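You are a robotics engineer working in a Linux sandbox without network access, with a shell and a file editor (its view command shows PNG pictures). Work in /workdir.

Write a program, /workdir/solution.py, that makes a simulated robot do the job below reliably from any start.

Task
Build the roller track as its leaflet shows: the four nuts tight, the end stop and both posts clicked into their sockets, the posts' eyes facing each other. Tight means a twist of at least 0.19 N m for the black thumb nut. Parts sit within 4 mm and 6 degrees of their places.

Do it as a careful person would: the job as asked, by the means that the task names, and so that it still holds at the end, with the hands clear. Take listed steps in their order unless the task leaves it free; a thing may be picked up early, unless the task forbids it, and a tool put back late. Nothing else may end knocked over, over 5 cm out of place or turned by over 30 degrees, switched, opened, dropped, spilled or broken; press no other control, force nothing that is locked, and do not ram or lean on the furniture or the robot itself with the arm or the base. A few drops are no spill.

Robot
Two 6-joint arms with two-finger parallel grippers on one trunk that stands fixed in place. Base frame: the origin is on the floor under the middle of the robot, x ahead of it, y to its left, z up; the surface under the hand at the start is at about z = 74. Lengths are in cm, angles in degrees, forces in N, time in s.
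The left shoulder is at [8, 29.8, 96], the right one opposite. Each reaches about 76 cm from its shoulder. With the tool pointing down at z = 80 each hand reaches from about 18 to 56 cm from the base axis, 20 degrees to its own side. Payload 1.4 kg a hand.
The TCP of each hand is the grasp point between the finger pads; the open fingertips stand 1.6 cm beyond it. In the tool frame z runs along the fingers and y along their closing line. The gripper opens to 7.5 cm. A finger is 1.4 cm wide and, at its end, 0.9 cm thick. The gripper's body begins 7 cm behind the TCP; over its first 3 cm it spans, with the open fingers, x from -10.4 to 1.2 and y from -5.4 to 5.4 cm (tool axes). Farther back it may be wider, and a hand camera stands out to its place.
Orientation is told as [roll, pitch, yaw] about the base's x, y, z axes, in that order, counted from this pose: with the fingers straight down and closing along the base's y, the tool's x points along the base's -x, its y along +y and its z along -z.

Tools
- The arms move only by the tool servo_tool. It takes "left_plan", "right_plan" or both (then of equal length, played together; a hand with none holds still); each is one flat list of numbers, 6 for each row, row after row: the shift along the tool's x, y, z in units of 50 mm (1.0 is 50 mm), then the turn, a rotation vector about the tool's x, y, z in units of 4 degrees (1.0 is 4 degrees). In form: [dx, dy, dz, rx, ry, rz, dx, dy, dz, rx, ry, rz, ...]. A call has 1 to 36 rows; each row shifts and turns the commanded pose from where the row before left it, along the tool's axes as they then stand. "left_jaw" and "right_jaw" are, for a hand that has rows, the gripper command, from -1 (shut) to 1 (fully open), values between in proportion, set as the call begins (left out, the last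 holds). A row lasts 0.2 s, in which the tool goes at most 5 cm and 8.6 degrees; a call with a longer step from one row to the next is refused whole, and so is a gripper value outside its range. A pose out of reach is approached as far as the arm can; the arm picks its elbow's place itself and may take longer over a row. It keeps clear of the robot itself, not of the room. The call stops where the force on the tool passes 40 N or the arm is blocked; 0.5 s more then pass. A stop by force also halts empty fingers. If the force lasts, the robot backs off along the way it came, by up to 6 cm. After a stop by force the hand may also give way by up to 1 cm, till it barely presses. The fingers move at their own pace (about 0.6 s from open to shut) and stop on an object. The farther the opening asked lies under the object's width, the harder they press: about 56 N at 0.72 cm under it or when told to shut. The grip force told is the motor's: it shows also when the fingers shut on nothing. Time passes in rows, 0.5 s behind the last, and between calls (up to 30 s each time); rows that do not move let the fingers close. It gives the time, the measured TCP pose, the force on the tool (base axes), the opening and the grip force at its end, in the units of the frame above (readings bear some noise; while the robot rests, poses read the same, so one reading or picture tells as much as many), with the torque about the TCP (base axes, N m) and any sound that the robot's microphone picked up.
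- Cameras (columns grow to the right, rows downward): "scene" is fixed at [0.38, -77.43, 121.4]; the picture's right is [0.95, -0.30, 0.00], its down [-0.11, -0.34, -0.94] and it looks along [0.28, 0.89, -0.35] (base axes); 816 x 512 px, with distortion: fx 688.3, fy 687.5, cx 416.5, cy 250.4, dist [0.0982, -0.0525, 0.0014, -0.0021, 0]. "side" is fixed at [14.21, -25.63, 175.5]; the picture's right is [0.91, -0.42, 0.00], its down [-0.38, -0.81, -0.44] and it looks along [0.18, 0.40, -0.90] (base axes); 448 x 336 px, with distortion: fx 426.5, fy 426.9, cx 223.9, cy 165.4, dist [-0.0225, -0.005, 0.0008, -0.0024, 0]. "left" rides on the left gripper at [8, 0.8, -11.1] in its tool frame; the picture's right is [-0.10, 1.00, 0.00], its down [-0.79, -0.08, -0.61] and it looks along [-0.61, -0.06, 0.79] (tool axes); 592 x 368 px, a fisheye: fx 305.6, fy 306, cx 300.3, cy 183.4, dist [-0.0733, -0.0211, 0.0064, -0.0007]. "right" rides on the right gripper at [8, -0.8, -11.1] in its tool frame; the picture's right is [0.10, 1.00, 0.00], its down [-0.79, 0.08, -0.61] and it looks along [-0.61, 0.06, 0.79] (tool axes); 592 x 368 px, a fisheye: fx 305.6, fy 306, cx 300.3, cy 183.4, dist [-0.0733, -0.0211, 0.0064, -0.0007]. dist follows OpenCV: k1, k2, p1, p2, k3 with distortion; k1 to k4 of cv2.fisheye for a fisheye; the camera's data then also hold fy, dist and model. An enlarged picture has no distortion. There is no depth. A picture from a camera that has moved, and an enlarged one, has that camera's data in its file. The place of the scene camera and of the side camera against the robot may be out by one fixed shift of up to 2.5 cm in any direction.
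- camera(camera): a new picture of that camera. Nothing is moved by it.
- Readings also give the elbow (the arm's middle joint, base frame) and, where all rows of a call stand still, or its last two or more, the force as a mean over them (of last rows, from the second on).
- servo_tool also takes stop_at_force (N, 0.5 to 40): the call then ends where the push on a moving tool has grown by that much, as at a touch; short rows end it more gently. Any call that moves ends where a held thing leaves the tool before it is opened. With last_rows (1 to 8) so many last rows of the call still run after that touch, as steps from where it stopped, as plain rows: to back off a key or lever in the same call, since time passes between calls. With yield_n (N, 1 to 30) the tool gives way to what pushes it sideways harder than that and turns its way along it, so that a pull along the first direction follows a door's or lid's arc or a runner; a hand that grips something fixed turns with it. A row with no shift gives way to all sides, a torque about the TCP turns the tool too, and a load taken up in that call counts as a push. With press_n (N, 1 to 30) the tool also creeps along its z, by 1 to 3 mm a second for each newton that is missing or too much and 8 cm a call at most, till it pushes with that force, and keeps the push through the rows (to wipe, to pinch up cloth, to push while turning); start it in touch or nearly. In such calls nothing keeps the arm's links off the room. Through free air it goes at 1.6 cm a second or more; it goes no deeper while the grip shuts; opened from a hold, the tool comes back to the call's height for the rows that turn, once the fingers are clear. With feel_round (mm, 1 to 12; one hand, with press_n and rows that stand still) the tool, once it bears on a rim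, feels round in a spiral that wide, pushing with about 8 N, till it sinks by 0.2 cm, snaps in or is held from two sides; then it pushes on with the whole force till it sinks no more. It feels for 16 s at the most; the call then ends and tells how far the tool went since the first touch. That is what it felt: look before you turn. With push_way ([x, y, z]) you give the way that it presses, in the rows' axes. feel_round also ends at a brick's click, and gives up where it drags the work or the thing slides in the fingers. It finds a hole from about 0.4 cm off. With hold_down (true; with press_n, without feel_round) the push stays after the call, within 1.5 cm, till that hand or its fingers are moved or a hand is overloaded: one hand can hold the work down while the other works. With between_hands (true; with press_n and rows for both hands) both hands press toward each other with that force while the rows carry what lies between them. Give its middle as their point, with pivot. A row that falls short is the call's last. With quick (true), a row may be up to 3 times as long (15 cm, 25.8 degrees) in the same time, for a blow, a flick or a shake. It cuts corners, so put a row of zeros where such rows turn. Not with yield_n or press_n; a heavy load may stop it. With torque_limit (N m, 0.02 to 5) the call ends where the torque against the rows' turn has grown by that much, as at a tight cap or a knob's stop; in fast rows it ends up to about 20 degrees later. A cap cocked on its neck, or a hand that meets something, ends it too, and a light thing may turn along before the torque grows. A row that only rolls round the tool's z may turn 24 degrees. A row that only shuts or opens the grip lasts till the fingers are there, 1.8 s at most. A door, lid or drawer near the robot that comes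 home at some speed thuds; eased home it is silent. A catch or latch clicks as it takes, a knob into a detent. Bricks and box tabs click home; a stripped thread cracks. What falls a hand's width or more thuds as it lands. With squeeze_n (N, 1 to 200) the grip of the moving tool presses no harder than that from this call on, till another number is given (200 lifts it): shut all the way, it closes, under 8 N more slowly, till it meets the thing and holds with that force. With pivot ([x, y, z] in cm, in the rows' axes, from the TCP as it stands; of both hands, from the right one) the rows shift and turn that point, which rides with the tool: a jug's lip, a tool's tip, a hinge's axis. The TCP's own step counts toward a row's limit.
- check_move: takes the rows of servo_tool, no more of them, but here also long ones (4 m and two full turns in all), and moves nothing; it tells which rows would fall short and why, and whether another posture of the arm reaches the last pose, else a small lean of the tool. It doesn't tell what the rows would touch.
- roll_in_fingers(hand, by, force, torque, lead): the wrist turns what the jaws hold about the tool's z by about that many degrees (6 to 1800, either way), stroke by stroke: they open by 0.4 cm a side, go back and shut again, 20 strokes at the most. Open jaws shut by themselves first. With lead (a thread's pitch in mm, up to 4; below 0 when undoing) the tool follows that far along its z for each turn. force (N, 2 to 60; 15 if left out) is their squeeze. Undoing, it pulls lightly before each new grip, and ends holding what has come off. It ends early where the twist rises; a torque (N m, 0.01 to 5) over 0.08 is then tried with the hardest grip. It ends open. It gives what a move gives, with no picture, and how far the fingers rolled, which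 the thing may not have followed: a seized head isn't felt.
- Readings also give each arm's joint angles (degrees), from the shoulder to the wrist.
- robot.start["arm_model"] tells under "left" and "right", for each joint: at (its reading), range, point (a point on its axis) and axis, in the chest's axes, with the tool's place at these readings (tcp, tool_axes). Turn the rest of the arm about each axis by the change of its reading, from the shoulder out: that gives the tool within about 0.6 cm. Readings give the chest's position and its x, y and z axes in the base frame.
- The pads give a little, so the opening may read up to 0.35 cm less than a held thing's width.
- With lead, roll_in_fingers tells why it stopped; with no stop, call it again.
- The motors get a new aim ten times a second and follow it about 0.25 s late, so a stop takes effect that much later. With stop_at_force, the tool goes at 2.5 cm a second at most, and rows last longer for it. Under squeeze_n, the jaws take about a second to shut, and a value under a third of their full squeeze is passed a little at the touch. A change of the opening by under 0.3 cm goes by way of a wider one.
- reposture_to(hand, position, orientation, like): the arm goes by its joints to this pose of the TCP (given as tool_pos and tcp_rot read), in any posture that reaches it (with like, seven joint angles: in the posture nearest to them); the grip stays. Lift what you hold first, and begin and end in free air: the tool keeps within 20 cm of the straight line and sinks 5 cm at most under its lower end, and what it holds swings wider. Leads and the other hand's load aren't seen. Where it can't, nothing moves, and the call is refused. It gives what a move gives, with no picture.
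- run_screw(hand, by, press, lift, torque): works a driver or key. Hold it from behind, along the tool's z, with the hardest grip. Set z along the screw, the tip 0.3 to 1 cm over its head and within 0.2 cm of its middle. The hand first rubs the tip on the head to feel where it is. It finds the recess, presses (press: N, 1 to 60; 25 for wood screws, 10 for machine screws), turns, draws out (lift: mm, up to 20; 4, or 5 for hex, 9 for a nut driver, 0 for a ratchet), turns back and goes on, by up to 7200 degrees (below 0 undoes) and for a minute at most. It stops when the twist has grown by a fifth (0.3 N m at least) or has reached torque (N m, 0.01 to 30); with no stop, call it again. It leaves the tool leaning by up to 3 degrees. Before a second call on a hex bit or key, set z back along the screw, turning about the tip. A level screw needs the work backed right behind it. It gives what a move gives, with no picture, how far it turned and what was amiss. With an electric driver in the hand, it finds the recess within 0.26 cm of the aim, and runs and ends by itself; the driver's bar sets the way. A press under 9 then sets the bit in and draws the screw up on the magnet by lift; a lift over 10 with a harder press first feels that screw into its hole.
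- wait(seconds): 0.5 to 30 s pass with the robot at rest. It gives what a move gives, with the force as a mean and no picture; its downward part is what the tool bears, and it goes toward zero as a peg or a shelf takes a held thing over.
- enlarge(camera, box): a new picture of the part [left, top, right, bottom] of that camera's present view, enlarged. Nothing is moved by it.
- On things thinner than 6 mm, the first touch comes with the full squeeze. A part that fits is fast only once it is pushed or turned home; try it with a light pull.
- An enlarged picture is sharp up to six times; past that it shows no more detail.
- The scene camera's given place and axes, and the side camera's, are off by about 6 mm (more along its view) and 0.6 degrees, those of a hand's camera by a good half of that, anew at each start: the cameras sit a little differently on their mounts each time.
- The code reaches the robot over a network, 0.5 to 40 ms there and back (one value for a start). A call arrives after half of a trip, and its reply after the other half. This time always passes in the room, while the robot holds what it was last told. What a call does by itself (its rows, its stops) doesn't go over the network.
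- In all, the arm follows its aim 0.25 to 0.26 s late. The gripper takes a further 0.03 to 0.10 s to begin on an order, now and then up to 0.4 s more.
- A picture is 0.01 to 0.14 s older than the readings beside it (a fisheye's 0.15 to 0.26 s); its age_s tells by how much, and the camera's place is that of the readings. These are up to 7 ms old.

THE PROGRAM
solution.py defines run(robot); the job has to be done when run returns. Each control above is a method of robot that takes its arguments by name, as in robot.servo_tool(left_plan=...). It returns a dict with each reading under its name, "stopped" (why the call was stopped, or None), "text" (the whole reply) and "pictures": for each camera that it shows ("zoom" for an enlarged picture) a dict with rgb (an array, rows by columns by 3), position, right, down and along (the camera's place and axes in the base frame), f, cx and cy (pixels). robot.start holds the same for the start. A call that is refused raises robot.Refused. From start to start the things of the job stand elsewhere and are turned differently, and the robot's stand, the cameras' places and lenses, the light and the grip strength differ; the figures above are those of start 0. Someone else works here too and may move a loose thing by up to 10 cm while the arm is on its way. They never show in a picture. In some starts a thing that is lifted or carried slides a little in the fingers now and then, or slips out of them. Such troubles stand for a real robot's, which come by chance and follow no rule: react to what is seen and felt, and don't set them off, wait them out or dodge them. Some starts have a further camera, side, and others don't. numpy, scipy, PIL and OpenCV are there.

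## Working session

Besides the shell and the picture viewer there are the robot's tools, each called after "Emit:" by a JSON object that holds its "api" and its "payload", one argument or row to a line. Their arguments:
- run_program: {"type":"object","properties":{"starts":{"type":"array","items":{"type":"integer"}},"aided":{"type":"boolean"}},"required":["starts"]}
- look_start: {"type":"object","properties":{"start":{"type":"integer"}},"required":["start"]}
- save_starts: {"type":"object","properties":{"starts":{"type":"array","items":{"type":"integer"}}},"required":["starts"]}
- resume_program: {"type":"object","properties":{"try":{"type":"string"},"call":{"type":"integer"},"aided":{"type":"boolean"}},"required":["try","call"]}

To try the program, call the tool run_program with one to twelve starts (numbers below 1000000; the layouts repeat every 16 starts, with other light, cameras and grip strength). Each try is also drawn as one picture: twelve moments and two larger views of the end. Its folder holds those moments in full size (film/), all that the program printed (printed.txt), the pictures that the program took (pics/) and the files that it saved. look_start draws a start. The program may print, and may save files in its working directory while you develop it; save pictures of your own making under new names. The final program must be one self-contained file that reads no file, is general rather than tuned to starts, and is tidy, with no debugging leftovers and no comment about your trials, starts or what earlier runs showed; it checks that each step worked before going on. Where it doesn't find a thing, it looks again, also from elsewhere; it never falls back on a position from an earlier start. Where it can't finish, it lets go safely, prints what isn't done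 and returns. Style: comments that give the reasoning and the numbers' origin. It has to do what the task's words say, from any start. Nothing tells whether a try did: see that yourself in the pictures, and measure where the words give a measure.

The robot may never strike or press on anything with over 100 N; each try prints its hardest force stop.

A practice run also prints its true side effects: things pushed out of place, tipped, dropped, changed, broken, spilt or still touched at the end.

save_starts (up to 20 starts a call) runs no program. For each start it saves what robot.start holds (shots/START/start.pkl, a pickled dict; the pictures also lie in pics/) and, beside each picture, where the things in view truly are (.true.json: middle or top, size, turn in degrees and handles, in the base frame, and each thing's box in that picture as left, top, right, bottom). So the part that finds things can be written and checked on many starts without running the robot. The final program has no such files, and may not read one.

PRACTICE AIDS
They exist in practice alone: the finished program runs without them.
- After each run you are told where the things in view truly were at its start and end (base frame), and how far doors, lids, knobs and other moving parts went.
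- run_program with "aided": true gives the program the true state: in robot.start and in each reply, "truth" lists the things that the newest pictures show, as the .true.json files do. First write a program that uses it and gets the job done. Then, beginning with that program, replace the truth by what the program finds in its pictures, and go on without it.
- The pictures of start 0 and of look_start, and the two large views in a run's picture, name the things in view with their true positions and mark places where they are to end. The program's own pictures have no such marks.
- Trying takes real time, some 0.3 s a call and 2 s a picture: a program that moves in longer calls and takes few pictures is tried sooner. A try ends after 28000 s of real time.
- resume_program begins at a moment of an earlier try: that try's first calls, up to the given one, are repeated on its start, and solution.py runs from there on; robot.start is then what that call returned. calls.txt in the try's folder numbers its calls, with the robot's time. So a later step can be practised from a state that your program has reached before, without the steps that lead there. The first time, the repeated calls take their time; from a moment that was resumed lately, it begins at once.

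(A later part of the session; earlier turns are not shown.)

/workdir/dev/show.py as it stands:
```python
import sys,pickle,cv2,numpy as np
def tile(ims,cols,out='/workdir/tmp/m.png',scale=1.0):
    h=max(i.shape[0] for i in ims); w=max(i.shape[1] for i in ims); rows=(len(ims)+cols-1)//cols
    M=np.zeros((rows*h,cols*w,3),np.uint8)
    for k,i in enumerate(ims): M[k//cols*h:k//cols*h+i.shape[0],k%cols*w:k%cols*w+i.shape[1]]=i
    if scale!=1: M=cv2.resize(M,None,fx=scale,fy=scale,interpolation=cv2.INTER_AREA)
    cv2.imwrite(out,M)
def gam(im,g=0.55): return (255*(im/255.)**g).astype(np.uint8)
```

```bash
cd /workdir && cat src/60_plan* 
```

```text
# ----------------------------------------------------------------------------------------------------------- planning

class Part:
    """How a kind of part is handled.

    The fingers close across width, along its y turned by one of yaws, with the TCP at height and at one of the
    offsets along the fingers' breadth. They may come askew by one of rolls and swivels, for the part to right itself
    as they shut. It fits its seat in each of turns. At clear above the seat it is a centimetre over all that is
    built; it meets the seat at entry above it, and finds its way in when it is no more than play aside.
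    """

    def __init__(self, width, height, yaws, turns, clear, entry, play, offsets=(), rolls=(), swivels=()):
        self.width, self.height, self.yaws, self.turns = width, height, yaws, turns
        self.clear, self.entry, self.play = clear, entry, play
        self.offsets, self.rolls, self.swivels = ([0] + [a * s for a in sizes for s in SIGNS]
                                                  for sizes in (offsets, rolls, swivels))


ROUND = tuple(range(0, 360, 20))
PARTS = {  # in the leaflet's order
    "plate": Part(0.6, 3.9, (0, 180), (0, 180), 7.8, 4.6, 0.2, (1.8, 5.4), (5, 10, 15)),
    "roller": Part(2.0, 0.7, (90, -90), (0, 180), 3.9, 2.05, 0.2, (1,), (5, 10, 15, 20)),
    "rail": Part(1.6, 1.8, (0, 180), (0, 180), 3.6, 2.2, 0.12, (3, 6, 9.5), (4, 8, 12, 15)),
    "nut": Part(2.4, 1.95, ROUND, ROUND, 2.6, 1.0, 0.18),
    "stop": Part(0.96, 7.0, (90, -90), (0, 180), 8.2, 0.8, 0.13, (), (5, 10), (15, 30, 45)),
    "reflector": Part(1.94, 7.9, (0, 90, 180, 270), (0,), 7.0, 0.8, 0.13, (), (5,), (15, 30)),
}
PARTS["sender"] = PARTS["reflector"]
SEATS = {
    "plate": [shift(0, GAUGE * s, BED_TOP) for s in SIGNS],
    "roller": [shift(PITCH * i, 0, 4.4) for i in range(-2, 3)],
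    "rail": [shift(0, GAUGE * s, PILLAR_TOP) for s in SIGNS],
    "nut": [shift(STUD_X * sx, GAUGE * sy, RAIL_TOP) for sx in SIGNS for sy in SIGNS],
    "stop": [shift(STUD_X, 0, BED_TOP)],
    "reflector": [shift(0, SOCKET_Y, BED_TOP) @ Rz(180)],
    "sender": [shift(0, -SOCKET_Y, BED_TOP)],
}
FLAT = ("rail", "nut")  # these are gripped with the fingertips nearly on the table


def clearance(bodies, things, least):
    """The narrowest gap between any of the (solid, pose) bodies and any of the things, up to least."""
    corners = np.array([apply(M, solid.bounds) for solid, M in bodies])
    for thing in things:
        back, (low, high) = inv(thing.pose), thing.solid.bounds[[0, -1]]
        C = apply(back, corners)
        for k in np.flatnonzero(((C.max(1) > low - least) & (C.min(1) < high + least)).all(1)):
            solid, N = bodies[k][0], back @ bodies[k][1]
            for a, P in ((thing.solid, apply(N, solid.points)), (solid, apply(inv(N), thing.solid.points))):
                P = P[((P > a.bounds[0] - least) & (P < a.bounds[-1] + least)).all(1)]
                least = min(least, a.gap(P).min()) if len(P) else least
            if least < 0:
                return least
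    return least


class Grasp:
    """pick is the tool's pose on the part as the fingers come, hold its pose once they have righted the part.

    Costs here and below are rough ranks of risk; a plan under 2 is an easy one.
    """

    def __init__(self, kind, yaw, offset, pitch, roll, swivel, last):
        part, flat = PARTS[kind], kind in FLAT
        lean, tip = np.abs(np.sin(np.radians([pitch, roll]))), TIP * flat
        # A leaning fingertip must be higher by what its corner dips. A post's head reaches out toward its eye.
        at = shift(y=0.2 * (kind in POSTS)) @ Rz(yaw) @ shift(offset, 0, part.height - tip + flat * 0.6 * lean[0])
        hand = Ry(pitch) @ shift(z=tip) @ DOWN
        self.pick = shift(z=flat * lean[1] * (part.width / 2 + 0.6)) @ at @ Rz(swivel) @ Rx(roll) @ hand
        self.hold, self.roll, self.swivel = at @ hand, roll, swivel
        self.opening = part.width + (0.7 if kind == "roller" else 1.4 if flat else 2) + abs(swivel) / 20
        self.cost = (roll / {"roller": 25, "plate": 10}.get(kind, 7)) ** 2 + (swivel / 25) ** 2
        self.cost += abs(pitch) / 50 + abs(offset) / 30
        if last:  # a leaning or off-centre hold makes a part harder to aim
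            self.cost += (pitch / 30) ** 2 + (offset / 6) ** 2


def hover(M):
    """The pose back along the fingers from which a part is first looked at, with the fingertips over all parts."""
    return M @ shift(z=min(M[2, 3] - TABLE - 12.5, -5) / -M[2, 2])


@functools.lru_cache(None)
def grasps(kind, last):
    """All grasps, cheapest first; last tells that the part goes into its seat with them."""
    part, pitches = PARTS[kind], (0, -6, -12, -18, -26, -34, -42, 8, 16, 24, 30)
    return sorted((Grasp(kind, *way, last) for way in itertools.product(
        part.yaws, part.offsets, pitches, part.rolls, part.swivels)), key=lambda grasp: grasp.cost)


class Plan:
    """An arm takes a thing with a grasp to a goal: its seat in the bed's frame or, without one, a spot on the table."""

    def __init__(self, cost, thing, arm, grasp, goal):
        self.cost, self.thing, self.arm, self.grasp, self.goal = cost, thing, arm, grasp, goal
        self.seat = self.grip = None


class Planner(Scene):
    def strain(self, arm, *poses):
        """A cost for coming near a joint's stop, where there is little room to correct."""
        margin = np.inf
        for M in poses:
            margin = min(margin, arm.margin(M))
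            if margin < 2:
                return np.inf
        return max(14 - margin, 0) / 10

    def crowding(self, arm, thing, poses, width, swept=()):
        """A cost for the nearness of other things and of the table to the hand, and to the thing at the swept poses."""
        bodies = [body for M in poses for body in arm.bodies(M, width)] + [(thing.solid, M) for M in swept]
        if min(apply(M, solid.corners)[:, 2].min() for solid, M in bodies if solid in (PALM, CAMERA)) < TABLE + 1:
            return np.inf
        others = self.others(thing)
        loose = [t for t in others if not t.holder and t.kind in LOOSE]
        # The gap as a share of a comfortable one; a part that can be knocked over gets 0.7 cm more.
        gap = min(clearance(bodies, [t for t in others if t not in loose], 0.8) / 0.8,
                  clearance(bodies, [t for t in loose if t.kind in FLAT], 1.5) / 1.5,
                  (clearance(bodies, [t for t in loose if t.kind in STANDING], 2.2) - 0.7) / 1.5)
        if gap < 0.12:
            return np.inf
        near = self.clutter[norm(self.clutter - poses[0][:3, 3]) < 25]
        unknown = min([solid.gap(apply(inv(M), near)).min() for solid, M in bodies if len(near)] + [1.0])
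        return 4 * (1 - gap) ** 2 + 2 * (1 - max(unknown, 0))

    def room(self, arm, thing, grasp):
        """A cost for what is in the way of a grasp, or hides the thing from the camera just before it."""
        M = thing.pose @ grasp.pick
        swept = [M @ inv(grasp.hold)] if grasp.swivel else []
        cost = self.crowding(arm, thing, [M @ shift(z=-back) for back in (0, 2, 5, 8)], grasp.opening, swept)
        P, eye = apply(thing.pose, thing.solid.points[::3]), (M @ shift(z=-2) @ arm.mount)[:3, 3]
        hidden = [other.solid.hides(apply(inv(other.pose), P), apply(inv(other.pose), eye), 0.3)
                  for other in self.others(thing) if not thing.holder and norm(other.middle - eye) < 15 + other.solid.radius]
        share = np.any(hidden, 0).mean() if hidden else 0
        return cost + 3 * share / (1.1 - share)

    def best_goal(self, arm, thing, hold, goals, bound):
        """The cheapest of the (cost, pose) goals, which come in the order of their costs, for a part that is held so."""
        part, ranked, best = PARTS[thing.kind], [], (np.inf, None)
        for cost, goal in goals:
            if cost >= bound or len(ranked) >= 25:
                break
            cost += self.strain(arm, goal @ hold, shift(z=part.clear) @ goal @ hold)
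            ranked += [(cost, goal)] if cost < bound else []
        for cost, goal in sorted(ranked, key=first):
            if cost < min(best[0], bound):
                M = goal @ hold
                best = min(best, (cost + self.crowding(arm, thing, [M, M @ shift(z=-2)], part.width + 0.7), goal), key=first)
        return best

    def cheapest(self, thing, goals, last, bound=25.0):
        """The cheapest plan under a bound that takes a thing to one of the goals, or None."""
        best, known, pose = None, {}, thing.pose
        for grasp, arm in itertools.product(grasps(thing.kind, last), self.arms):
            if grasp.cost + goals[0][0] >= bound:
                break
            key = arm.side, grasp.hold.tobytes()
            cost = grasp.cost + known.get(key, goals[0])[0]
            if cost < bound:
                own = grasp.cost + self.strain(arm, pose @ grasp.pick, hover(pose @ grasp.pick))
                if own + goals[0][0] < bound and key not in known:
                    known[key] = self.best_goal(arm, thing, grasp.hold, goals, bound)
                cost = own + known.get(key, goals[0])[0]
            if cost < bound:
                cost += self.room(arm, thing, grasp)
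            if cost < bound:
                best, bound = Plan(cost, thing, arm, grasp, known[key][1]), cost - 0.3
        return best

    def seatings(self, kind, seat):
        """The poses in which a part fills its seat, with their costs."""
        rolls = (0, -8, 8, -16, 16) if kind == "roller" else (0,)
        return [(abs(roll) / 40, self.bed.pose @ seat @ Rz(a) @ Ry(roll)) for roll in rolls for a in PARTS[kind].turns]

    def spots(self, thing, seat):
        """Free poses on the table, with the cost of going on from each to the seat, cheapest first."""
        holds, goals = [], self.seatings(thing.kind, seat)
        for grasp, arm in itertools.product(grasps(thing.kind, True), self.arms):
            bound = min([cost for cost, _, _ in holds] + [8]) + 0.7
            if not grasp.roll and not grasp.swivel and grasp.cost < bound:
                holds.append((grasp.cost + self.best_goal(arm, thing, grasp.hold, goals, bound)[0], arm, grasp))
        holds = sorted(holds, key=first)[:4]
        corner, cell = np.array([21.0, -30.0]), 0.5
        cells = box(*(np.arange(a, a + 80, cell) for a in corner), [TABLE])
        free = (self.vacant(cells, self.others(thing), 0) & (apply(inv(self.front), cells)[:, 0] > -1.5)).reshape(160, 160)
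        free[tuple(np.round((self.clutter[:, :2] - corner) / cell).astype(int).clip(0, 159).T)] = False
        gaps = cv2.distanceTransform(np.pad(free[1:-1, 1:-1], 1).astype(np.uint8), cv2.DIST_L2, 5) * cell
        cells, found = cells.reshape(160, 160, 3)[:90:4, ::4].reshape(-1, 3), []
        for angle in range(0, 180 if thing.kind == "nut" else 360, 90 if thing.kind == "nut" else 15):
            P = (cells[:, None, :2] + apply(Rz(angle), thing.solid.points)[:, :2] - corner) / cell
            gap = gaps[tuple(np.moveaxis(np.round(P).astype(int).clip(0, 159), -1, 0))].min(1)
            for k in np.flatnonzero(gap > 1.5)[::1 + (thing.kind != "rail") * 2]:
                M = shift(*cells[k]) @ Rz(angle)
                cost = min(cost + self.strain(arm, hover(M @ grasp.pick), M @ grasp.pick) for cost, arm, grasp in holds)
                found.append((cost + max(4.5 - gap[k], 0) / 3 + norm(cells[k] - thing.middle) / 100, M))
        return sorted((spot for spot in found if spot[0] < np.inf), key=first)

    def plan(self, things, seat, relay=True):
        """The best way to fill a seat with one of the things: at once or, if that is hard, by way of a free spot."""
        best = None
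        for thing in things:
            if not best or best.cost > 2:
                best = self.cheapest(thing, self.seatings(thing.kind, seat), True, best.cost - 1 if best else 25) or best
        if best:
            best.seat = inv(self.bed.pose) @ best.goal
        for thing in things:
            if relay and thing.kind in LOOSE and (not best or best.seat is not None and best.cost > 3):
                spots = self.spots(thing, seat)
                best = spots and self.cheapest(thing, spots, False, best.cost - 0.5 if best else 25) or best
        return best

    def raking(self, rail):
        """The best way to hook the shut fingers behind an end of a far rail and draw it in: (arm, pose on it, pull)."""
        ways = []
        for arm, end, lean, spin in itertools.product(self.arms, pair(9), (24, 30, 36, 42), range(-110, 111, 20)):
            A = rail.pose @ shift(end)
            A = A @ Rz(180 * (apply(inv(A), arm.base)[1] > 0))  # its y now points away from the arm
            swing = np.degrees(np.arctan2(*(apply(A, (0, 2.5, 0)) - arm.base)[1::-1]))
            M = inv(A) @ shift(*A[:3, 3]) @ Rz(swing) @ Ry(-lean) @ Rz(spin) @ DOWN
            P = np.vstack([apply(M, finger.points) for finger in SOLID_FINGERS])
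            low = P[:, 2].min()  # the fingertips go 0.2 cm over the table and 0.6 cm behind the rail
            M = A @ shift(0, 1.4 - P[P[:, 2] < low + 1.1, 1].min(), 0.2 - low) @ M
            for pull in (7, 4):
                cost = lean / 20 + 8 / pull + self.strain(arm, M, hover(M))
                if cost < np.inf:
                    way, pivot = -pull * A[:3, 1], rail.pose @ shift(-end * 1.2)
                    swung = np.sign(np.cross(A[:3, 3] - pivot[:3, 3], way)[2]) * np.degrees(pull / 20)
                    cost += self.crowding(arm, rail, [M, M @ shift(z=-4), shift(*way / 2) @ M, shift(*way) @ M], 0,
                                          [pivot @ Rz(swung * t) @ inv(pivot) @ rail.pose for t in (0.3, 0.7, 1.1)])
                    ways.append((cost, arm, inv(rail.pose) @ M, way))
        return min([way for way in ways if way[0] < np.inf], key=first, default=[None])[1:]

    def stroke(self, nut, near):
        """The arm and its poses, in the bed's frame, for a long clockwise turn of a nut; the arm near is preferred.

        A hand that leans keeps its wrist nearer to the nut's axis, so it can turn a nut farther away.
        """
        best, at = (0, None, None), shift(*nut.local[:2, 3], RAIL_TOP + 0.2)
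        for arm, pitch in itertools.product(self.arms, (0, -6, -12, -18, -24)):
            hold, run = Grasp("nut", 0, 0, pitch, 0, 0, True).hold, []
            swing = np.degrees(np.arctan2(*(nut.middle - arm.base)[1::-1])) - heading(self.bed.pose)
            for yaw in range(120, -121, -8):
                M = self.bed.pose @ at @ Rz(swing + yaw) @ hold
                free = self.strain(arm, M, M @ shift(z=-3)) < 1 and self.crowding(arm, nut, [M], 3.6) < np.inf
                run = run + [at @ Rz(swing + yaw) @ hold] if free else []
                best = max(best, (min(len(run), 24) * (1 + pitch / 60) * (1 + (arm is near)), arm, run[-24:]), key=first)
        if best[0] < 3:
            raise Trouble("no arm can turn a nut there")
        return best[1:]
```

```bash
cd /workdir && cat src/70_hands* src/80_job* dev/hooks.py dev/e11.py dev/e12.py
```

```text
# ------------------------------------------------------------------------------------------------ taking and setting

def spread(a, b, reach):
    """First steps for a fit: a grid of three by three along two axes."""
    return [reach * (i * np.eye(6)[a] + j * np.eye(6)[b]) for i in (0, -1, 1) for j in (0, -1, 1)]


TIGHT = 0.32  # N m: the task's 0.19, and up to 0.1 of the wrist's own friction in the reading


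class Hands(Planner):
    def locate(self, thing, view, rough):
        """Puts a resting thing, with all that it holds, where the view shows it; tells whether the view does."""
        group = [thing] + [t for t in self.things if t.holder is thing]
        spin = 0.01 if thing.kind == "nut" else np.degrees(1 / thing.solid.radius)
        doubt = np.array([1, 1, 0.6, 0.7, 0.7, 0.6 * spin]) * (0.7 if rough else 0.25)
        if thing.holder:
            doubt[2:5] = 0.005, 0.03, 0.03
        if rough:
            fit = best_fit(group, [view], doubt, spread(0, 1, 0.8), self.things)
            if fit.score < 0.45:
                fit = max(fit, best_fit(group, [view], 1.5 * doubt, spread(0, 1, 1.7), self.things), key=lambda f: f.score)
        else:
            fit = Fit(group, [view], doubt, (0.3, 0.15, 0.08), self.things)
        LOG("locate", thing.kind, fit.x, fit.score, fit.count)
        if fit.score > 0.33:
            thing.put(fit.pose, thing.holder)
        return fit.score > 0.33 or not rough and fit.count < 30  # too little of it is in view to tell

    def find(self, arm, thing, rough):
        """Looks at a resting thing and at what holds it. Returns how far it is from where it was expected."""
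        before, view = thing.bounds, arm.look(thing.bounds, 2.5 if rough or thing.holder else 1)
        if not (self.locate(thing.holder or thing, view, rough) and (not thing.holder or self.locate(thing, view, False))):
            raise Astray("the %s does not show where it was" % thing.kind)
        return norm(thing.bounds.mean(0) - before.mean(0))

    def see_grip(self, plan, views):
        """Measures how the held thing sits in the fingers, which centre it and square it but for its pitch.

        The hand's own camera tells its distance and pitch poorly, so without a second view what was known before
        counts for much, unless it has clearly slid.
        """
        thing, tool = plan.thing, views[0].tool
        thing.local = plan.grip
        along = 0.3 if thing.kind == "rail" else 0.02  # a rail's ends are too far off to be seen well at the pick
        doubt = (along, 0.04, 0.02, 0.2, 0.15, 0.25) if len(views) == 1 else (0.2, 0.04, 0.2, 0.3, 1, 0.3)
        fit = Fit([thing], views, doubt, (0.25, 0.15, 0.08), self.things, tool)
        starts = [(x, 0, z, 0, pitch, 0) for x, z in ((0, 0), (0, 0.45), (0.4, 0.2), (-0.4, 0.2)) for pitch in (0, -2.5, 2.5)]
        slid = best_fit([thing], views, (0.4, 0.04, 0.3, 0.3, 3, 0.3), starts, self.things, tool, 0.3)
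        LOG("grip", fit.x, fit.each, "or", slid.x, slid.each)
        if slid.score > (1.25 if len(views) == 1 else 1.05) * fit.score:
            fit = slid
        if fit is slid or len(views) > 1:
            plan.grip = step(fit.x * (1, 0, 1, 0, 1, 0)) @ plan.grip
        thing.put(fit.pose, plan.arm)

    def watch(self, arm, points):
        """The parked hand's view of the other's work, set right by the bed that it shows: a list of one or none."""
        watcher = self.arms[arm is self.arms[0]]
        view = watcher.look(apply(inv(watcher.fix), np.vstack([points, self.bed.bounds])), 1)
        view.fix, view.beside = watcher.fix, gripper(arm.pose, arm.width, SOLID_FINGERS) + [(CAMERA, arm.pose)]
        group, frame = [self.bed] + [thing for thing in self.things if thing.holder is self.bed], view.pose
        frame[:3, 3] = self.bed.middle
        doubt = 1.5, 1.5, 0.4, 0.8, 0.8, 0.8
        fit = Fit(group, [view], doubt, (0.5, 0.2, 0.08), self.things, frame)
        for reach in (0.8, 1.8):
            if fit.score < 0.55:
                fit = max(fit, best_fit(group, [view], doubt, spread(0, 1, reach), self.things, frame), key=lambda f: f.score)
        LOG("watch", fit.x, fit.score, fit.count)
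        if fit.score < 0.45 or fit.count < 100:
            return []
        view.fix = watcher.fix = inv(fit.move) @ view.fix
        return [view]

    def pick(self, plan):
        arm, thing, grasp = plan.arm, plan.thing, plan.grasp
        part = PARTS[thing.kind]
        # From here the fingertips are 0.6 cm over the part's top.
        near = grasp.pick @ shift(z=part.height - TIP - thing.solid.bounds[-1, 2] - 0.6)
        self.go(arm, hover(thing.pose @ grasp.pick), width=grasp.opening)
        self.find(arm, thing, True)
        if self.room(arm, thing, grasp) == np.inf or arm.margin(thing.pose @ grasp.pick) < -1:
            raise Trouble("the %s cannot be taken as planned" % thing.kind)
        for _ in range(3):
            arm.slide(thing.pose @ near, 1.5)
            if self.find(arm, thing, False) < 0.35:
                break
        arm.settle(thing.pose @ near, (0, 0, TIP), 0.15, 0.8)
        M = thing.pose @ grasp.pick
        arm.slide(M, 1.5)
        arm.settle(M, (0, 0, TIP / 2), 0.12, 0.8, tries=2)
        LOG("down", twist(inv(M) @ arm.pose), arm.force)
        # As a rolled hand shuts, its lower fingertip leaves the table; so it follows down, to keep the upper one low.
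        sink = 0.02 * abs(grasp.roll) * (thing.kind in FLAT)
        arm.play([arm.inverse(shift(z=-sink) @ arm.forward(arm.goal))], 5, 0, squeeze_n=200)
        LOG("shut", arm.width, arm.reply[arm.side + "_grip_force"], twist(inv(M) @ arm.pose))
        if abs(arm.width - part.width + 0.1) > 0.35:
            raise Astray("the fingers shut to %.1f cm on the %s" % (arm.width, thing.kind))
        plan.grip = step(twist(inv(arm.pose) @ M) * (1, 0, 1, 0, 1, 0)) @ inv(grasp.hold)
        arm.held, thing.holder, thing.local = thing, arm, plan.grip
        arm.slide(shift(z=2.5) @ M, 1.3)
        self.see_grip(plan, [arm.look(thing.bounds, 0.8)])

    def release(self, arm, holder):
        thing = arm.held
        thing.put(thing.pose, holder)
        arm.held = None
        arm.jaws(PARTS[thing.kind].width + 0.7)
        arm.back_off()

    def set_down(self, plan):
        """Stands the held part on its spot. The soft arm is aimed 0.3 cm too low, so that the part surely bears."""
        arm, M = plan.arm, plan.goal @ inv(plan.thing.local)
        self.go(arm, shift(z=1.5) @ M)
        arm.settle(M, plan.thing.local[:3, 3], 0.3, 1, 1.0, 2)
        arm.nudge(M, plan.thing.local[:3, 3], 9, -0.3)
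        LOG("set", twist(inv(plan.goal) @ plan.thing.pose), arm.force)
        self.release(arm, None)
        self.find(arm, plan.thing, True)

    def rake(self, rail, arm, hook, pull):
        self.go(arm, hover(rail.pose @ hook), width=0)
        self.find(arm, rail, True)
        M = rail.pose @ hook
        arm.slide(M @ shift(z=-2.5), 1.5)
        arm.settle(M @ shift(z=-2.5), (0, 0, TIP), 0.2, 1, tries=2)
        arm.slide(M, 1.5)
        LOG("hook", twist(inv(M) @ arm.pose), arm.force)
        arm.slide(shift(*pull) @ M, 0.6)
        LOG("raked", twist(inv(shift(*pull) @ M) @ arm.pose), arm.force)
        arm.slide(shift(*pull * 0.9 + (0, 0, 4)) @ M, 1.5)
        self.seek(rail)

    def misfit(self, thing, seat):
        """The steps of a part's ends from their places in the seat, in the bed's frame."""
        P = thing.solid.bounds[::2] * ((0, 1, 0) if thing.kind == "roller" else (1, 1, 0))
        return apply(inv(self.bed.pose) @ thing.pose, P) - apply(seat, P)

    def sight_seat(self, plan, rough=False):
        """One picture of the held part and the bed, which tells the one's place against the other."""
        thing, goal = plan.thing, self.bed.pose @ plan.seat
        view = plan.arm.look(np.vstack([thing.bounds, apply(goal, thing.solid.bounds),
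                                        apply(goal, box(pair(4), pair(4), [0]))]), 1.5)
        if not (self.locate(self.bed, view, rough) or not rough and self.locate(self.bed, view, True)):
            raise Trouble("the bed does not show where it was")
        self.see_grip(plan, [view] + self.watch(plan.arm, thing.bounds))

    def over_seat(self, plan, x=0.0, y=0.0, z=0.0):
        """The tool's pose that has the held part so far from its seat, along the bed's axes."""
        return self.bed.pose @ shift(x, y, z) @ plan.seat @ inv(plan.thing.local)

    def align(self, plan, aside):
        """Brings the held part to 0.4 cm over where it would meet its seat, and so far aside."""
        thing, part = plan.thing, PARTS[plan.thing.kind]
        sharp = np.array([0.5, 0.5, np.degrees(0.04 / norm(thing.solid.bounds[0, :2]))])
        for _ in range(4):
            off = self.misfit(thing, plan.seat) - (*aside, part.entry + 0.4)
            LOG("  off", off[[0, 3]].ravel(), plan.arm.force)
            if norm(off[:, :2]).max() < 0.6 * part.play and abs(off[:, 2]).max() < 0.3:
                break
            square = norm((off - off.mean(0))[:, :2]).max() < 0.4 * part.play and np.ptp(off[:, 2]) < 0.2
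            plan.arm.nudge(self.over_seat(plan, *aside, part.entry), thing.local[:3, 3], 9 if square else sharp, 0.4)

    def insert(self, plan):
        """Tries the part in its seat with light pecks, each aimed by a new picture, and lowers it once it goes in."""
        arm, thing, part = plan.arm, plan.thing, PARTS[plan.thing.kind]
        self.go(arm, self.over_seat(plan, z=part.clear))
        arm.heard = ""
        self.sight_seat(plan, True)
        if thing.kind == "stop":  # it has only 0.2 cm to spare between the nuts, so it comes in from the track's end
            arm.slide(self.over_seat(plan, 1.7, 0, part.clear), 1.5)
            arm.slide(self.over_seat(plan, 1.7, 0, part.entry + 0.9), 1.5)
            self.sight_seat(plan)
            self.align(plan, (1.7, 0))
        arm.slide(self.over_seat(plan, z=part.entry + 0.6), 1.5)
        # Later pecks go round the first one, beginning along the camera's direction, in which it is least sure.
        away = heading(inv(self.bed.pose) @ arm.pose)
        for k, (reach, angle) in enumerate([(0, 0)] * 3 + [(1, a) for a in (0, 180, 60, 240, 120, 300)]):
            aside = apply(Rz(away + angle), (reach * part.play, 0, 0))[:2]
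            self.align(plan, aside)
            self.sight_seat(plan)
            self.align(plan, aside)
            arm.nudge(self.over_seat(plan, *aside, part.entry), thing.local[:3, 3], 9, -0.5)
            LOG("landed", self.misfit(thing, plan.seat)[[0, 3]].ravel(), arm.force)
            self.sight_seat(plan)
            LOG("peck", reach, angle, self.misfit(thing, plan.seat)[[0, 3]].ravel(), arm.force, arm.heard)
            if self.lower(plan):
                return
            arm.slide(self.over_seat(plan, *aside, part.entry + 0.6))
        raise Trouble("the %s does not go in" % thing.kind)

    def lower(self, plan):
        """Takes a part that has found its way in down to its seat; tells whether it got there."""
        arm, thing, part = plan.arm, plan.thing, PARTS[plan.thing.kind]
        depth = part.entry - self.misfit(thing, plan.seat)[:, 2]
        if thing.kind in STANDING:
            return depth.mean() > 0.12 and self.click(plan)
        if thing.kind == "nut" or depth.min() < 0.25:  # a nut drops onto its thread by itself
            return depth.mean() > 0.25 and thing.kind == "nut"
        arm.slide(self.over_seat(plan, z=-0.1), 0.8, stop_at_force=15)
        self.sight_seat(plan)
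        LOG("lowered", self.misfit(thing, plan.seat)[[0, 3]].ravel(), arm.force, arm.reply["stopped"])
        return self.misfit(thing, plan.seat)[:, 2].max() < 0.4

    def click(self, plan):
        """Presses a part straight into its socket, harder step by step and with a wiggle, till it snaps."""
        arm, thing = plan.arm, plan.thing
        foot, force, height = thing.local[:3, 3], 4, self.misfit(thing, plan.seat)[:, 2].mean()
        while force <= 20 and "snap" not in arm.heard.split("pop")[-1]:
            wiggle = [(1, 0), (0, 1), (-1, 0), (0, -1), (0, 0)] if force > 4 else [(0, 0)]
            arm.bear(self.over_seat(plan, z=max(height - 0.1, 0)), foot, [(x, y, -force) for x, y in wiggle])
            before, height = height, self.misfit(thing, plan.seat)[:, 2].mean()
            LOG("press", force, self.misfit(thing, plan.seat)[[0, 3]].ravel(), arm.force, arm.heard)
            force += 4 * (before - height < 0.15)
        arm.bear(self.over_seat(plan, z=height), foot, [(0, 0, 0)])
        self.sight_seat(plan)
        LOG("pressed", self.misfit(thing, plan.seat)[[0, 3]].ravel(), arm.force, arm.heard)
        return "snap" in arm.heard.split("pop")[-1]

    def seated(self, thing, view):
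        """Whether a view shows the part within the task's 0.4 cm of where it should be on the bed."""
        if not (self.locate(self.bed, view, False) or self.locate(self.bed, view, True)):
            return False
        fit = Fit([thing], [view], (0.2, 0.2, 0.2, 1, 1, 1), (0.3, 0.15, 0.08), self.things)
        LOG("placed", thing.kind, fit.x, fit.score, fit.count, norm(apply(fit.move, thing.bounds) - thing.bounds).max())
        return fit.score > 0.4 and norm(apply(fit.move, thing.bounds) - thing.bounds).max() < 0.4

    def confirm(self, arm, thing):
        if not (self.seated(thing, arm.look(thing.bounds, 4)) or
                any(self.seated(thing, self.close_view(thing.bounds, yaw, 5)) for yaw in (0, 70))):
            raise Astray("the %s is not in its seat" % thing.kind)

    def tighten(self, nut, near):
        """Runs a nut down in strokes of the wrist, then twists it in small steps till the torque reads TIGHT."""
        arm, poses = self.stroke(nut, near)
        LOG("stroke", arm.side, len(poses), tilt(poses[0]))
        self.go(arm, self.bed.pose @ poses[0] @ shift(z=-2.5), width=3.8)
        self.locate(self.bed, arm.look(nut.bounds, 4), True)
        arm.slide(shift(z=0.15) @ self.bed.pose @ poses[0])
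        # Each stroke sinks a little more than the thread's 0.1 cm a turn, to keep the nut on it.
        path = [arm.inverse(shift(z=z) @ self.bed.pose @ M) for z, M in zip(np.linspace(0.15, 0, len(poses)), poses)]
        small_steps = [a + (b - a) * t for a, b in zip(path[:6], path[1:]) for t in (1 / 3, 2 / 3, 1)]
        squeeze, snug = 22, False
        for k in range(6 + 400 // len(path)):  # the thread takes six turns; this allows nine
            arm.jaws(0, 5, squeeze_n=squeeze)
            if arm.width < PARTS["nut"].width - 0.5:
                raise Astray("the nut is not on its stud")
            before = arm.torque[2], arm.width, apply(inv(self.bed.pose @ nut.local), arm.pose[:3, 3])
            tight = False
            if snug:
                for q in small_steps:
                    arm.play([q], 1)
                    LOG("  twist", q[5] - path[0][5], arm.q[5] - path[0][5], arm.torque, arm.heard)
                    tight = arm.torque[2] >= TIGHT
                    if tight:
                        break
                squeeze, snug = squeeze + 8 * (arm.torque[2] > TIGHT / 2), False  # the fingers may have slipped round it
                HOOK("tight", self, arm, path, tight)
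            else:
                snug = not arm.play(path[1:], 1, torque_limit=0.22)
            LOG("turn", k, *before, "->", arm.torque[2], apply(inv(self.bed.pose @ nut.local), arm.pose[:3, 3]), arm.force, arm.reply["stopped"], arm.heard)
            arm.jaws(3.8)
            arm.restart()
            if tight:
                return arm.back_off(3)
            done = np.argmin([abs(q[5] - arm.q[5]) for q in path])
            arm.play(path[done::-1], 2)
            arm.rebase()
            if abs(arm.q - path[0]).max() > 0.5:
                arm.play(path[:1], 2)
        raise Trouble("the nut does not get tight")


# ---------------------------------------------------------------------------------------------------------------- job

TRIES = 3


class Job(Hands):
    def install(self, plan):
        """Takes a part and carries out its plan; tells whether it is in its seat afterwards."""
        arm, thing = plan.arm, plan.thing
        self.pick(plan)
        if plan.seat is None:
            self.set_down(plan)
            return False
        self.insert(plan)
        self.release(arm, self.bed)
        thing.local = plan.seat
        if thing.kind == "nut":
            thing.local = shift(z=0.55) @ plan.seat  # where the thread begins
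            self.confirm(arm, thing)
            self.tighten(thing, arm)
            thing.local = plan.seat
        self.confirm(arm, thing)
        return True

    def fill(self, kind, seat):
        """Gets a part of a kind into a seat, starting afresh after whatever goes wrong."""
        relays = 0
        for _ in range(TRIES):
            things = sorted((thing for thing in self.things if thing.kind == kind and thing.holder is not self.bed),
                            key=lambda thing: norm(thing.middle - self.arms[0].base))
            plan = self.plan(things, seat, relays < 3)
            hook = kind == "rail" and (not plan or plan.cost > 6.5) and self.raking(things[0])
            if not plan and not hook:
                raise Trouble("no grasp brings a %s to its seat" % kind)
            arm, thing = (hook[0], things[0]) if hook else (plan.arm, plan.thing)
            LOG("RAKE", arm.side, hook[2], tilt(hook[1])) if hook else LOG("PLAN", kind, arm.side, plan.cost, thing.middle, plan.grasp.hold[:3, 3], "tilt %.0f" % tilt(plan.grasp.hold), plan.grasp.roll, plan.grasp.swivel, plan.goal[:2, 3] if plan.seat is None else "")
            try:
                if hook:
                    self.rake(thing, *hook)
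                elif self.install(plan):
                    return
                relays += not hook
            except Trouble as trouble:
                print("Trying again:", trouble)
                LOG("TROUBLE", trouble, arm.heard)
                CHECK(self, "trouble")
                if isinstance(trouble, Astray):
                    self.recover(arm, thing)
                else:
                    self.let_go(arm)
        raise Trouble("a %s could not be put in" % kind)

    def recover(self, arm, thing):
        """Frees the hand from a part that is not where it should be, and finds the part."""
        arm.held = None
        thing.put(thing.pose, None)
        arm.jaws(max(arm.width, PARTS[thing.kind].width + 0.8))
        arm.back_off()
        self.seek(thing)

    def let_go(self, arm):
        """Frees the hand, standing what it holds on a free spot."""
        if arm.held:
            arm.slide(shift(z=2) @ arm.pose)
            thing = arm.held
            spots = self.spots(thing, SEATS[thing.kind][0])
            cost, goal = self.best_goal(arm, thing, inv(thing.local), spots, 25)
            if goal is None:
                raise Trouble("there is no room to put the %s down" % thing.kind)
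            self.set_down(Plan(cost, thing, arm, None, goal))
        else:
            arm.jaws(max(arm.width, 1) + 0.8)
            arm.back_off()


# ==== development hooks (not part of the final program) ====
import pickle as _pk, os as _os, time as _time, glob as _glob, traceback as _tb
np.set_printoptions(suppress=True,precision=2,linewidth=200,legacy='1.25')
_LOG=open('log.txt','w',buffering=1) if not globals().get('OFFLINE') else None
_NV=[0]; _SC=[]
def _clock(): return max([x.reply['clock'] for x in getattr(_SC[0],'arms',[])] or [0]) if _SC else 0
def LOG(*a):
    print('[%.1f v%d]'%(_clock(),_NV[0]-1),*[('%.2f'%x if isinstance(x,float) else x) for x in a],file=_LOG)
_START=int(_os.getcwd().split('start')[-1].split('_')[0]) if 'start' in _os.getcwd() else 0
if not globals().get('OFFLINE'):
    _vi=View.__init__
    def _vinit(self,arm,picture):
        _vi(self,arm,picture); self.index=_NV[0]; _NV[0]+=1; ts=_SC[0].things
        _os.makedirs('views',exist_ok=True)
        _pk.dump(dict(side=arm.side,width=arm.width,pic={**picture,'rgb':None},fix=getattr(arm,'fix',np.eye(4)),other=[(a.pose,a.width,a.held and ts.index(a.held)) for a in getattr(_SC[0],'arms',[]) if a is not arm],told_mount=arm.told_mount,mount=arm.mount,offsets=arm.offsets,base=arm.base,told_base=arm.told_base,first=arm.first,errors=arm.errors,lash=arm.lash,white=arm.white,clock=arm.reply['clock'],
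                      held=arm.held and (arm.held.kind,arm.held.local),hi=arm.held and ts.index(arm.held),things=[(t.kind,t.pose) for t in ts],holders=[ts.index(t.holder) if t.holder in ts else None for t in ts]),open('views/%d.pkl'%self.index,'wb'))
    View.__init__=_vinit
    _an=Arm.note; _AF=open('arm.txt','w',buffering=1)
    def _anote(self,reply):
        _an(self,reply)
        if hasattr(self,'aim'): print(reply['clock'],int(self.side=='left'),int(bool(reply.get('stopped'))),*np.r_[joints(self.aim),self.read,self.force,self.torque,self.width].round(3),file=_AF)
    Arm.note=_anote
    _si=Scene.__init__
    def _sinit(self,*a): _SC.append(self); self.things=[]; _si(self,*a)
    Scene.__init__=_sinit
def CHECK(job,name):
    "pickles the job's state for resume_program"
    robot=job.arms[0].robot; pics=[a.reply.get('pictures') for a in job.arms]
    class P(_pk.Pickler):
        def persistent_id(s,o):
            if o is robot: return 'robot'
            if isinstance(o,View) or o is not None and any(o is p for p in pics): return 'none'
            if isinstance(o,type) and globals().get(o.__name__) is o: return o.__name__
    with open('ck_%.2f_%s.pkl'%(_clock(),name.replace(' ','-')),'wb') as f: P(f).dump(job)
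    LOG('CHECK',name,'cpu %.0f'%_time.process_time())
def RESTORE(cls,robot,f=None):
    if f is None:
        fs=_glob.glob('/workdir/tmp/ck/%d_*.pkl'%_START); t=lambda f: float(f.split('_')[-1][:-4]); f=min(fs,key=lambda f:abs(t(f)-robot.start['clock'])); LOG('restored',f,robot.start['clock'])
    class U(_pk.Unpickler):
        def persistent_load(s,k): return robot if k=='robot' else None if k=='none' else globals().get(k,cls)
    job=U(open(f,'rb')).load(); job.__class__=cls; _SC[:]=[job]; return job
def COMPARE(job):
    T=_pk.load(open('/workdir/tmp/truth.pkl','rb'))[_START%16]; o=''
    for t in job.things:
        c=[(norm(t.middle[:2]-m[:2]),(heading(t.pose)-y+180)%360-180) for n,m,y in T if t.kind in n.replace('reflector post','reflector')]
        if c: d,a=min(c); o+=' %s %.1f'%(t.kind[:3],d)+(' (%.0f)'%a if t.kind in POSTS else '')
    LOG('vs truth',o)
def SKIP(cls,robot):
    "takes the survey of this start from an earlier try"
    f=sorted(_glob.glob('/workdir/runs/*_start%d/ck_*_survey.pkl'%_START))[-1]; job=RESTORE(cls,robot,f)
    for a in job.arms: a.fix=np.eye(4); a.read=None; a.lash=np.zeros(6); a.note(robot.start); a.restart()
    return job
def HOOK(*a): pass
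_DID=[]
def HOOK(name,job,arm,path,tight):
    if not tight or _DID or _START not in (32,34,35): return
    _DID.append(1); q=arm.goal; d=(path[1]-path[0])/3*(1 if _START!=34 else -1)
    if _START==32: arm.jaws(0,5,squeeze_n=200)
    for i in range(1,22):
        arm.play([q+d*i],1); LOG('  EXP',arm.goal[5]-path[0][5],arm.q[5]-path[0][5],arm.torque,arm.heard)
def run(robot):
    try:
        if robot.start['clock']>1: job=RESTORE(Job,robot)
        else: job=Job(robot); job.survey(); COMPARE(job); CHECK(job,'survey')
        for kind in PARTS:
            for k,seat in enumerate(SEATS[kind]):
                if any(t.holder is job.bed and t.kind==kind and norm(t.local[:3,3]-seat[:3,3])<1.5 for t in job.things): continue
                if kind=='nut' and not any(t.holder is job.bed and t.kind=='rail' and t.local[1,3]*seat[1,3]>0 for t in job.things): continue
                if kind=='roller' and sum(t.holder is job.bed and t.kind=='plate' for t in job.things)<2: continue
                try: job.fill(kind,seat); CHECK(job,'%s%d'%(kind,k))
                except (Trouble,KeyError,IndexError):
                    LOG('FAILED',kind,k,_tb.format_exc())
                    if any(a.held for a in job.arms): return
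        for a in job.arms: job.park(a)
    except Exception: LOG(_tb.format_exc())
def run(robot):
    try:
        job=SKIP(Job,robot); job.tighten=lambda *a: None
        for kind,k in (('plate',0),('plate',1),('rail',0),('nut',0),('stop',0),('sender',0)):
            if kind=='nut' and not any(t.holder is job.bed and t.kind=='rail' for t in job.things): continue
            if robot_clock()>520: break
            try: job.fill(kind,SEATS[kind][k]); CHECK(job,'%s%d'%(kind,k))
            except (Trouble,KeyError,IndexError):
                LOG('FAILED',kind,k,_tb.format_exc())
                if any(a.held for a in job.arms): return
    except Exception: LOG(_tb.format_exc())
robot_clock=_clock
```

```bash
cd /workdir && ls runs | tr '\n' ' '; echo; grep -H -i -E "slipped|left the tool" runs/*/log.txt | cut -c1-200 | head -20; ls runs/021_start39; cat dev/lg.sh; cat dev/off.py; cat dev/v.py dev/w.py
```

```text
002_start8 003_start8 004_start8 005_start8 006_start0 006_start1 006_start7 006_start9 007_start0 007_start7 007_start9 008_start0 009_start16 009_start17 009_start18 009_start19 009_start20 009_start21 009_start22 009_start25 009_start26 009_start27 009_start29 009_start30 010_start16 010_start27 011_start16 011_start27 012_start27 013_start16 014_start16 015_start16 016_start17 016_start18 016_start19 016_start20 017_start16 018_start17 018_start18 018_start20 019_start16 019_start17 019_start18 019_start19 019_start20 020_start20 021_start32 021_start33 021_start34 021_start35 021_start36 021_start37 021_start38 021_start39 021_start40 021_start41 021_start42 021_start43 022_start32 022_start33 022_start35 022_start36 022_start37 022_start39 022_start42 022_start43 023_start36 023_start43 
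runs/018_start20/log.txt:<run_path>.Trouble: the arm was stopped on its way: stopped in row 9 (left hand): the held thing left the tool; the commanded pose is now the measured one
runs/019_start18/log.txt:[350.0 v39] turn 12 14 0.06 2.30 [0.1  0.06 2.28] -> -0.03 [-0.14 -1.82  2.46] [-1.3  1.3 -0.1] stopped in row 18 (left hand): the held thing left the tool; the commanded pose
runs/019_start18/log.txt:[798.9 v84] turn 5 6 -0.01 0.56 [-0.19  0.44  2.25] -> -0.01 [0.14 0.85 2.06] [ 2.3  0.7 -0.3] stopped in row 10 (left hand): the held thing left the tool; the commanded pose 
runs/019_start18/log.txt:[912.2 v91] turn 12 13 -0.04 0.54 [ 0.14 -0.56  2.29] -> 0.00 [-0.87 -0.07  2.27] [ 2.1  0.4 -0.6] stopped in row 17 (left hand): the held thing left the tool; the commanded p
runs/021_start33/log.txt:[1258.6 v121] turn 16 0.05 2.35 [-0.03  0.17  1.53] -> -0.01 [ 0.79 -1.34  1.64] [2.4 1.9 1.4] stopped in row 11 (left hand): the held thing left the tool; the commanded pose 
runs/021_start33/log.txt:[1295.7 v121] turn 18 0.04 2.34 [-0.16  0.16  1.53] -> -0.03 [-0.23 -1.68  1.66] [3.7 1.2 1.7] stopped in row 13 (left hand): the held thing left the tool; the commanded pose 
runs/021_start33/log.txt:[1334.2 v121] turn 20 0.10 2.34 [-0.15  0.13  1.83] -> 0.00 [-0.5  -1.69  1.67] [3.  1.9 2.9] stopped in row 15 (left hand): the held thing left the tool; the commanded pose i
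runs/021_start39/log.txt:[1133.4 v133] TROUBLE the nut slipped out of the fingers 
runs/021_start40/log.txt:[289.9 v43] TROUBLE the rail slipped out of the fingers 
runs/021_start43/log.txt:[227.4 v38] TROUBLE the rail slipped out of the fingers 
runs/021_start43/log.txt:    raise Astray("the %s slipped out of the fingers" % self.held.kind)
runs/021_start43/log.txt:<run_path>.Astray: the rail slipped out of the fingers
calls.txt
ck_1038.30_nut1.pkl
ck_1063.60_trouble.pkl
ck_1133.40_trouble.pkl
ck_114.20_survey.pkl
ck_1322.30_trouble.pkl
ck_1469.20_trouble.pkl
ck_152.50_plate0.pkl
ck_1620.30_trouble.pkl
ck_1774.10_trouble.pkl
ck_1925.60_trouble.pkl
ck_206.40_plate1.pkl
ck_2085.10_trouble.pkl
ck_2228.90_stop0.pkl
ck_2266.50_reflector0.pkl
ck_2305.10_sender0.pkl
ck_246.80_roller0.pkl
ck_292.40_roller1.pkl
ck_331.90_roller2.pkl
ck_368.30_roller3.pkl
ck_408.90_roller4.pkl
ck_520.10_trouble.pkl
ck_759.30_rail1.pkl
film
film.png
log.txt
pics
printed.txt
solution.py
views
#!/bin/bash
grep -hE '^\[|Error|Trouble|line ' /workdir/runs/$1*/log.txt | grep -v calib | sed -E 's/ +/ /g; s/\[ /[/g; s/ \]/]/g; s/([ [-])0\./\1./g' | cut -c1-${2:-170}
import os; os.environ['OMP_NUM_THREADS']=os.environ['OPENBLAS_NUM_THREADS']='1'
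import pickle,glob,time,sys,numpy as np,cv2
from show import tile,gam
OFFLINE=True
exec(compile(''.join(open(f).read() for f in sorted(glob.glob('/workdir/src/*.py'))),'src','exec'))
np.set_printoptions(suppress=True,precision=2,linewidth=200)
LOG=print
START=pickle.load(open('/workdir/shots/0/start.pkl','rb')); TRUTH=pickle.load(open('/workdir/tmp/truth.pkl','rb'))
class _R: start=START
def rundir(r): return glob.glob(f'/workdir/runs/{r}*')[0]
def load(r,idx=None,arms=None):
    d=rundir(r); fs=sorted(glob.glob(d+'/pics/*_zoom.png'),key=lambda f:int(os.path.basename(f).split('_')[0])); ms=sorted(int(os.path.basename(f)[:-4]) for f in glob.glob(d+'/views/*.pkl')); out=[]
    for i,f in zip(ms,fs[-len(ms):] if len(fs)>len(ms) else fs):
        if idx is not None and i not in idx: continue
        m=pickle.load(open(f'{d}/views/{i}.pkl','rb'))
        a=Arm(_R,m['side']) if arms is None else arms.setdefault(m['side'],Arm(_R,m['side']))
        for k in('told_mount','mount','offsets','base','width'): setattr(a,k,m[k])
        a.lash=m.get('lash',np.zeros(6)); a.white=m.get('white'); a.told_base=m.get('told_base',m['base']); a.first=m.get('first',a.first); a.errors=m.get('errors',a.errors)
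        v=View(a,{**m['pic'],'rgb':np.ascontiguousarray(cv2.imread(f)[:,:,::-1])}); v.meta=m; v.index=i
        v.things=[Thing(k,p) for k,p in m['things']]; out.append(v)
        for t,h in zip(v.things,m.get('holders',[])):
            if h is not None: t.put(t.pose,v.things[h])
        a.read=v.read; a.lash=np.zeros(6); a.fix=m.get('fix',np.eye(4))
        for M,w,h in m.get('other',[]):
            if h is not None:
                v.fix=a.fix; v.beside=gripper(M,w,SOLID_FINGERS)+[(CAMERA,M)]
                f=Fit([v.things[0]]+[t for t in v.things if t.holder is v.things[0]],[v],(1.5,1.5,1.5,.8,.8,.8),(1,.5,.2,.08),v.things); v.fix=inv(f.move)@v.fix
        if m.get('hi') is not None: a.held=v.things[m['hi']]; a.held.put(v.tool@m['held'][1],a)
    return out
def draw(v,items=(),scale=1,g=0.8,label=None):
    im=cv2.resize(gam(v.rgb[:,:,::-1],g),None,fx=scale,fy=scale,interpolation=cv2.INTER_CUBIC if scale>1 else cv2.INTER_AREA)
    for t in items:
        m=Match(v,[t],0.05,items)
        if not len(m.P): continue
        w=m.hits(np.eye(4))
        for p,k in zip(m.px,w): cv2.circle(im,tuple(np.round(((p+.5)*scale-.5)*8).astype(int)),7,(0,255,0) if k>0.3 else (255,0,255),-1,cv2.LINE_AA,3)
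    cv2.putText(im,label or str(v.index),(3,14),0,.5,(0,0,255),1,cv2.LINE_AA); return im
def job_from(run,name,cls=None):
    g=dict(globals()); g['OFFLINE']=True; exec(open('/workdir/dev/hooks.py').read(),g)
    return g['RESTORE'](cls or globals().get('Job',Hands),None,sorted(glob.glob(rundir(run)+'/ck_*_%s.pkl'%name))[-1])
from off import *
# v.py run idx... : draws views with the things as known at that time (or from a checkpoint: -c name; -n: as known at the next view)
a=sys.argv[1:]; ck=None; sc=None
if '-c' in a: i=a.index('-c'); ck=job_from(a[0],a[i+1]); del a[i:i+2]
if '-s' in a: i=a.index('-s'); sc=float(a[i+1]); del a[i:i+2]
bare='-b' in a; nxt='-n' in a; a=[x for x in a if x not in('-b','-n')]
ims=[]
for v in load(a[0],list(map(int,a[1:]))):
    T=ck.things if ck else v.things
    if nxt:
        m=pickle.load(open(rundir(a[0])+'/views/%d.pkl'%(v.index+1),'rb')); T=[Thing(k,v.tool@m['held'][1] if i==m['hi']==v.meta['hi'] else p) for i,(k,p) in enumerate(m['things'])]
    ims.append(draw(v,[] if bare else T,sc or (1 if len(a)<6 else .66)))
tile(ims,2 if len(ims)<5 else 3)
from off import *
# w.py run:idx ... : views from several runs, with things as known at that time
a=sys.argv[1:]; sc=.66; bare='-b' in a; a=[x for x in a if x!='-b']
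if '-s' in a: i=a.index('-s'); sc=float(a[i+1]); del a[i:i+2]
ims=[]
for x in a:
    r,i=x.split(':'); r=r.replace('/','_start')
    for v in load(r,list(map(int,i.split(',')))): ims.append(draw(v,[] if bare else v.things,sc,label='%s %d'%(r[-2:],v.index)))
tile(ims,2 if len(ims)<5 else 3 if len(ims)<10 else 4)
```

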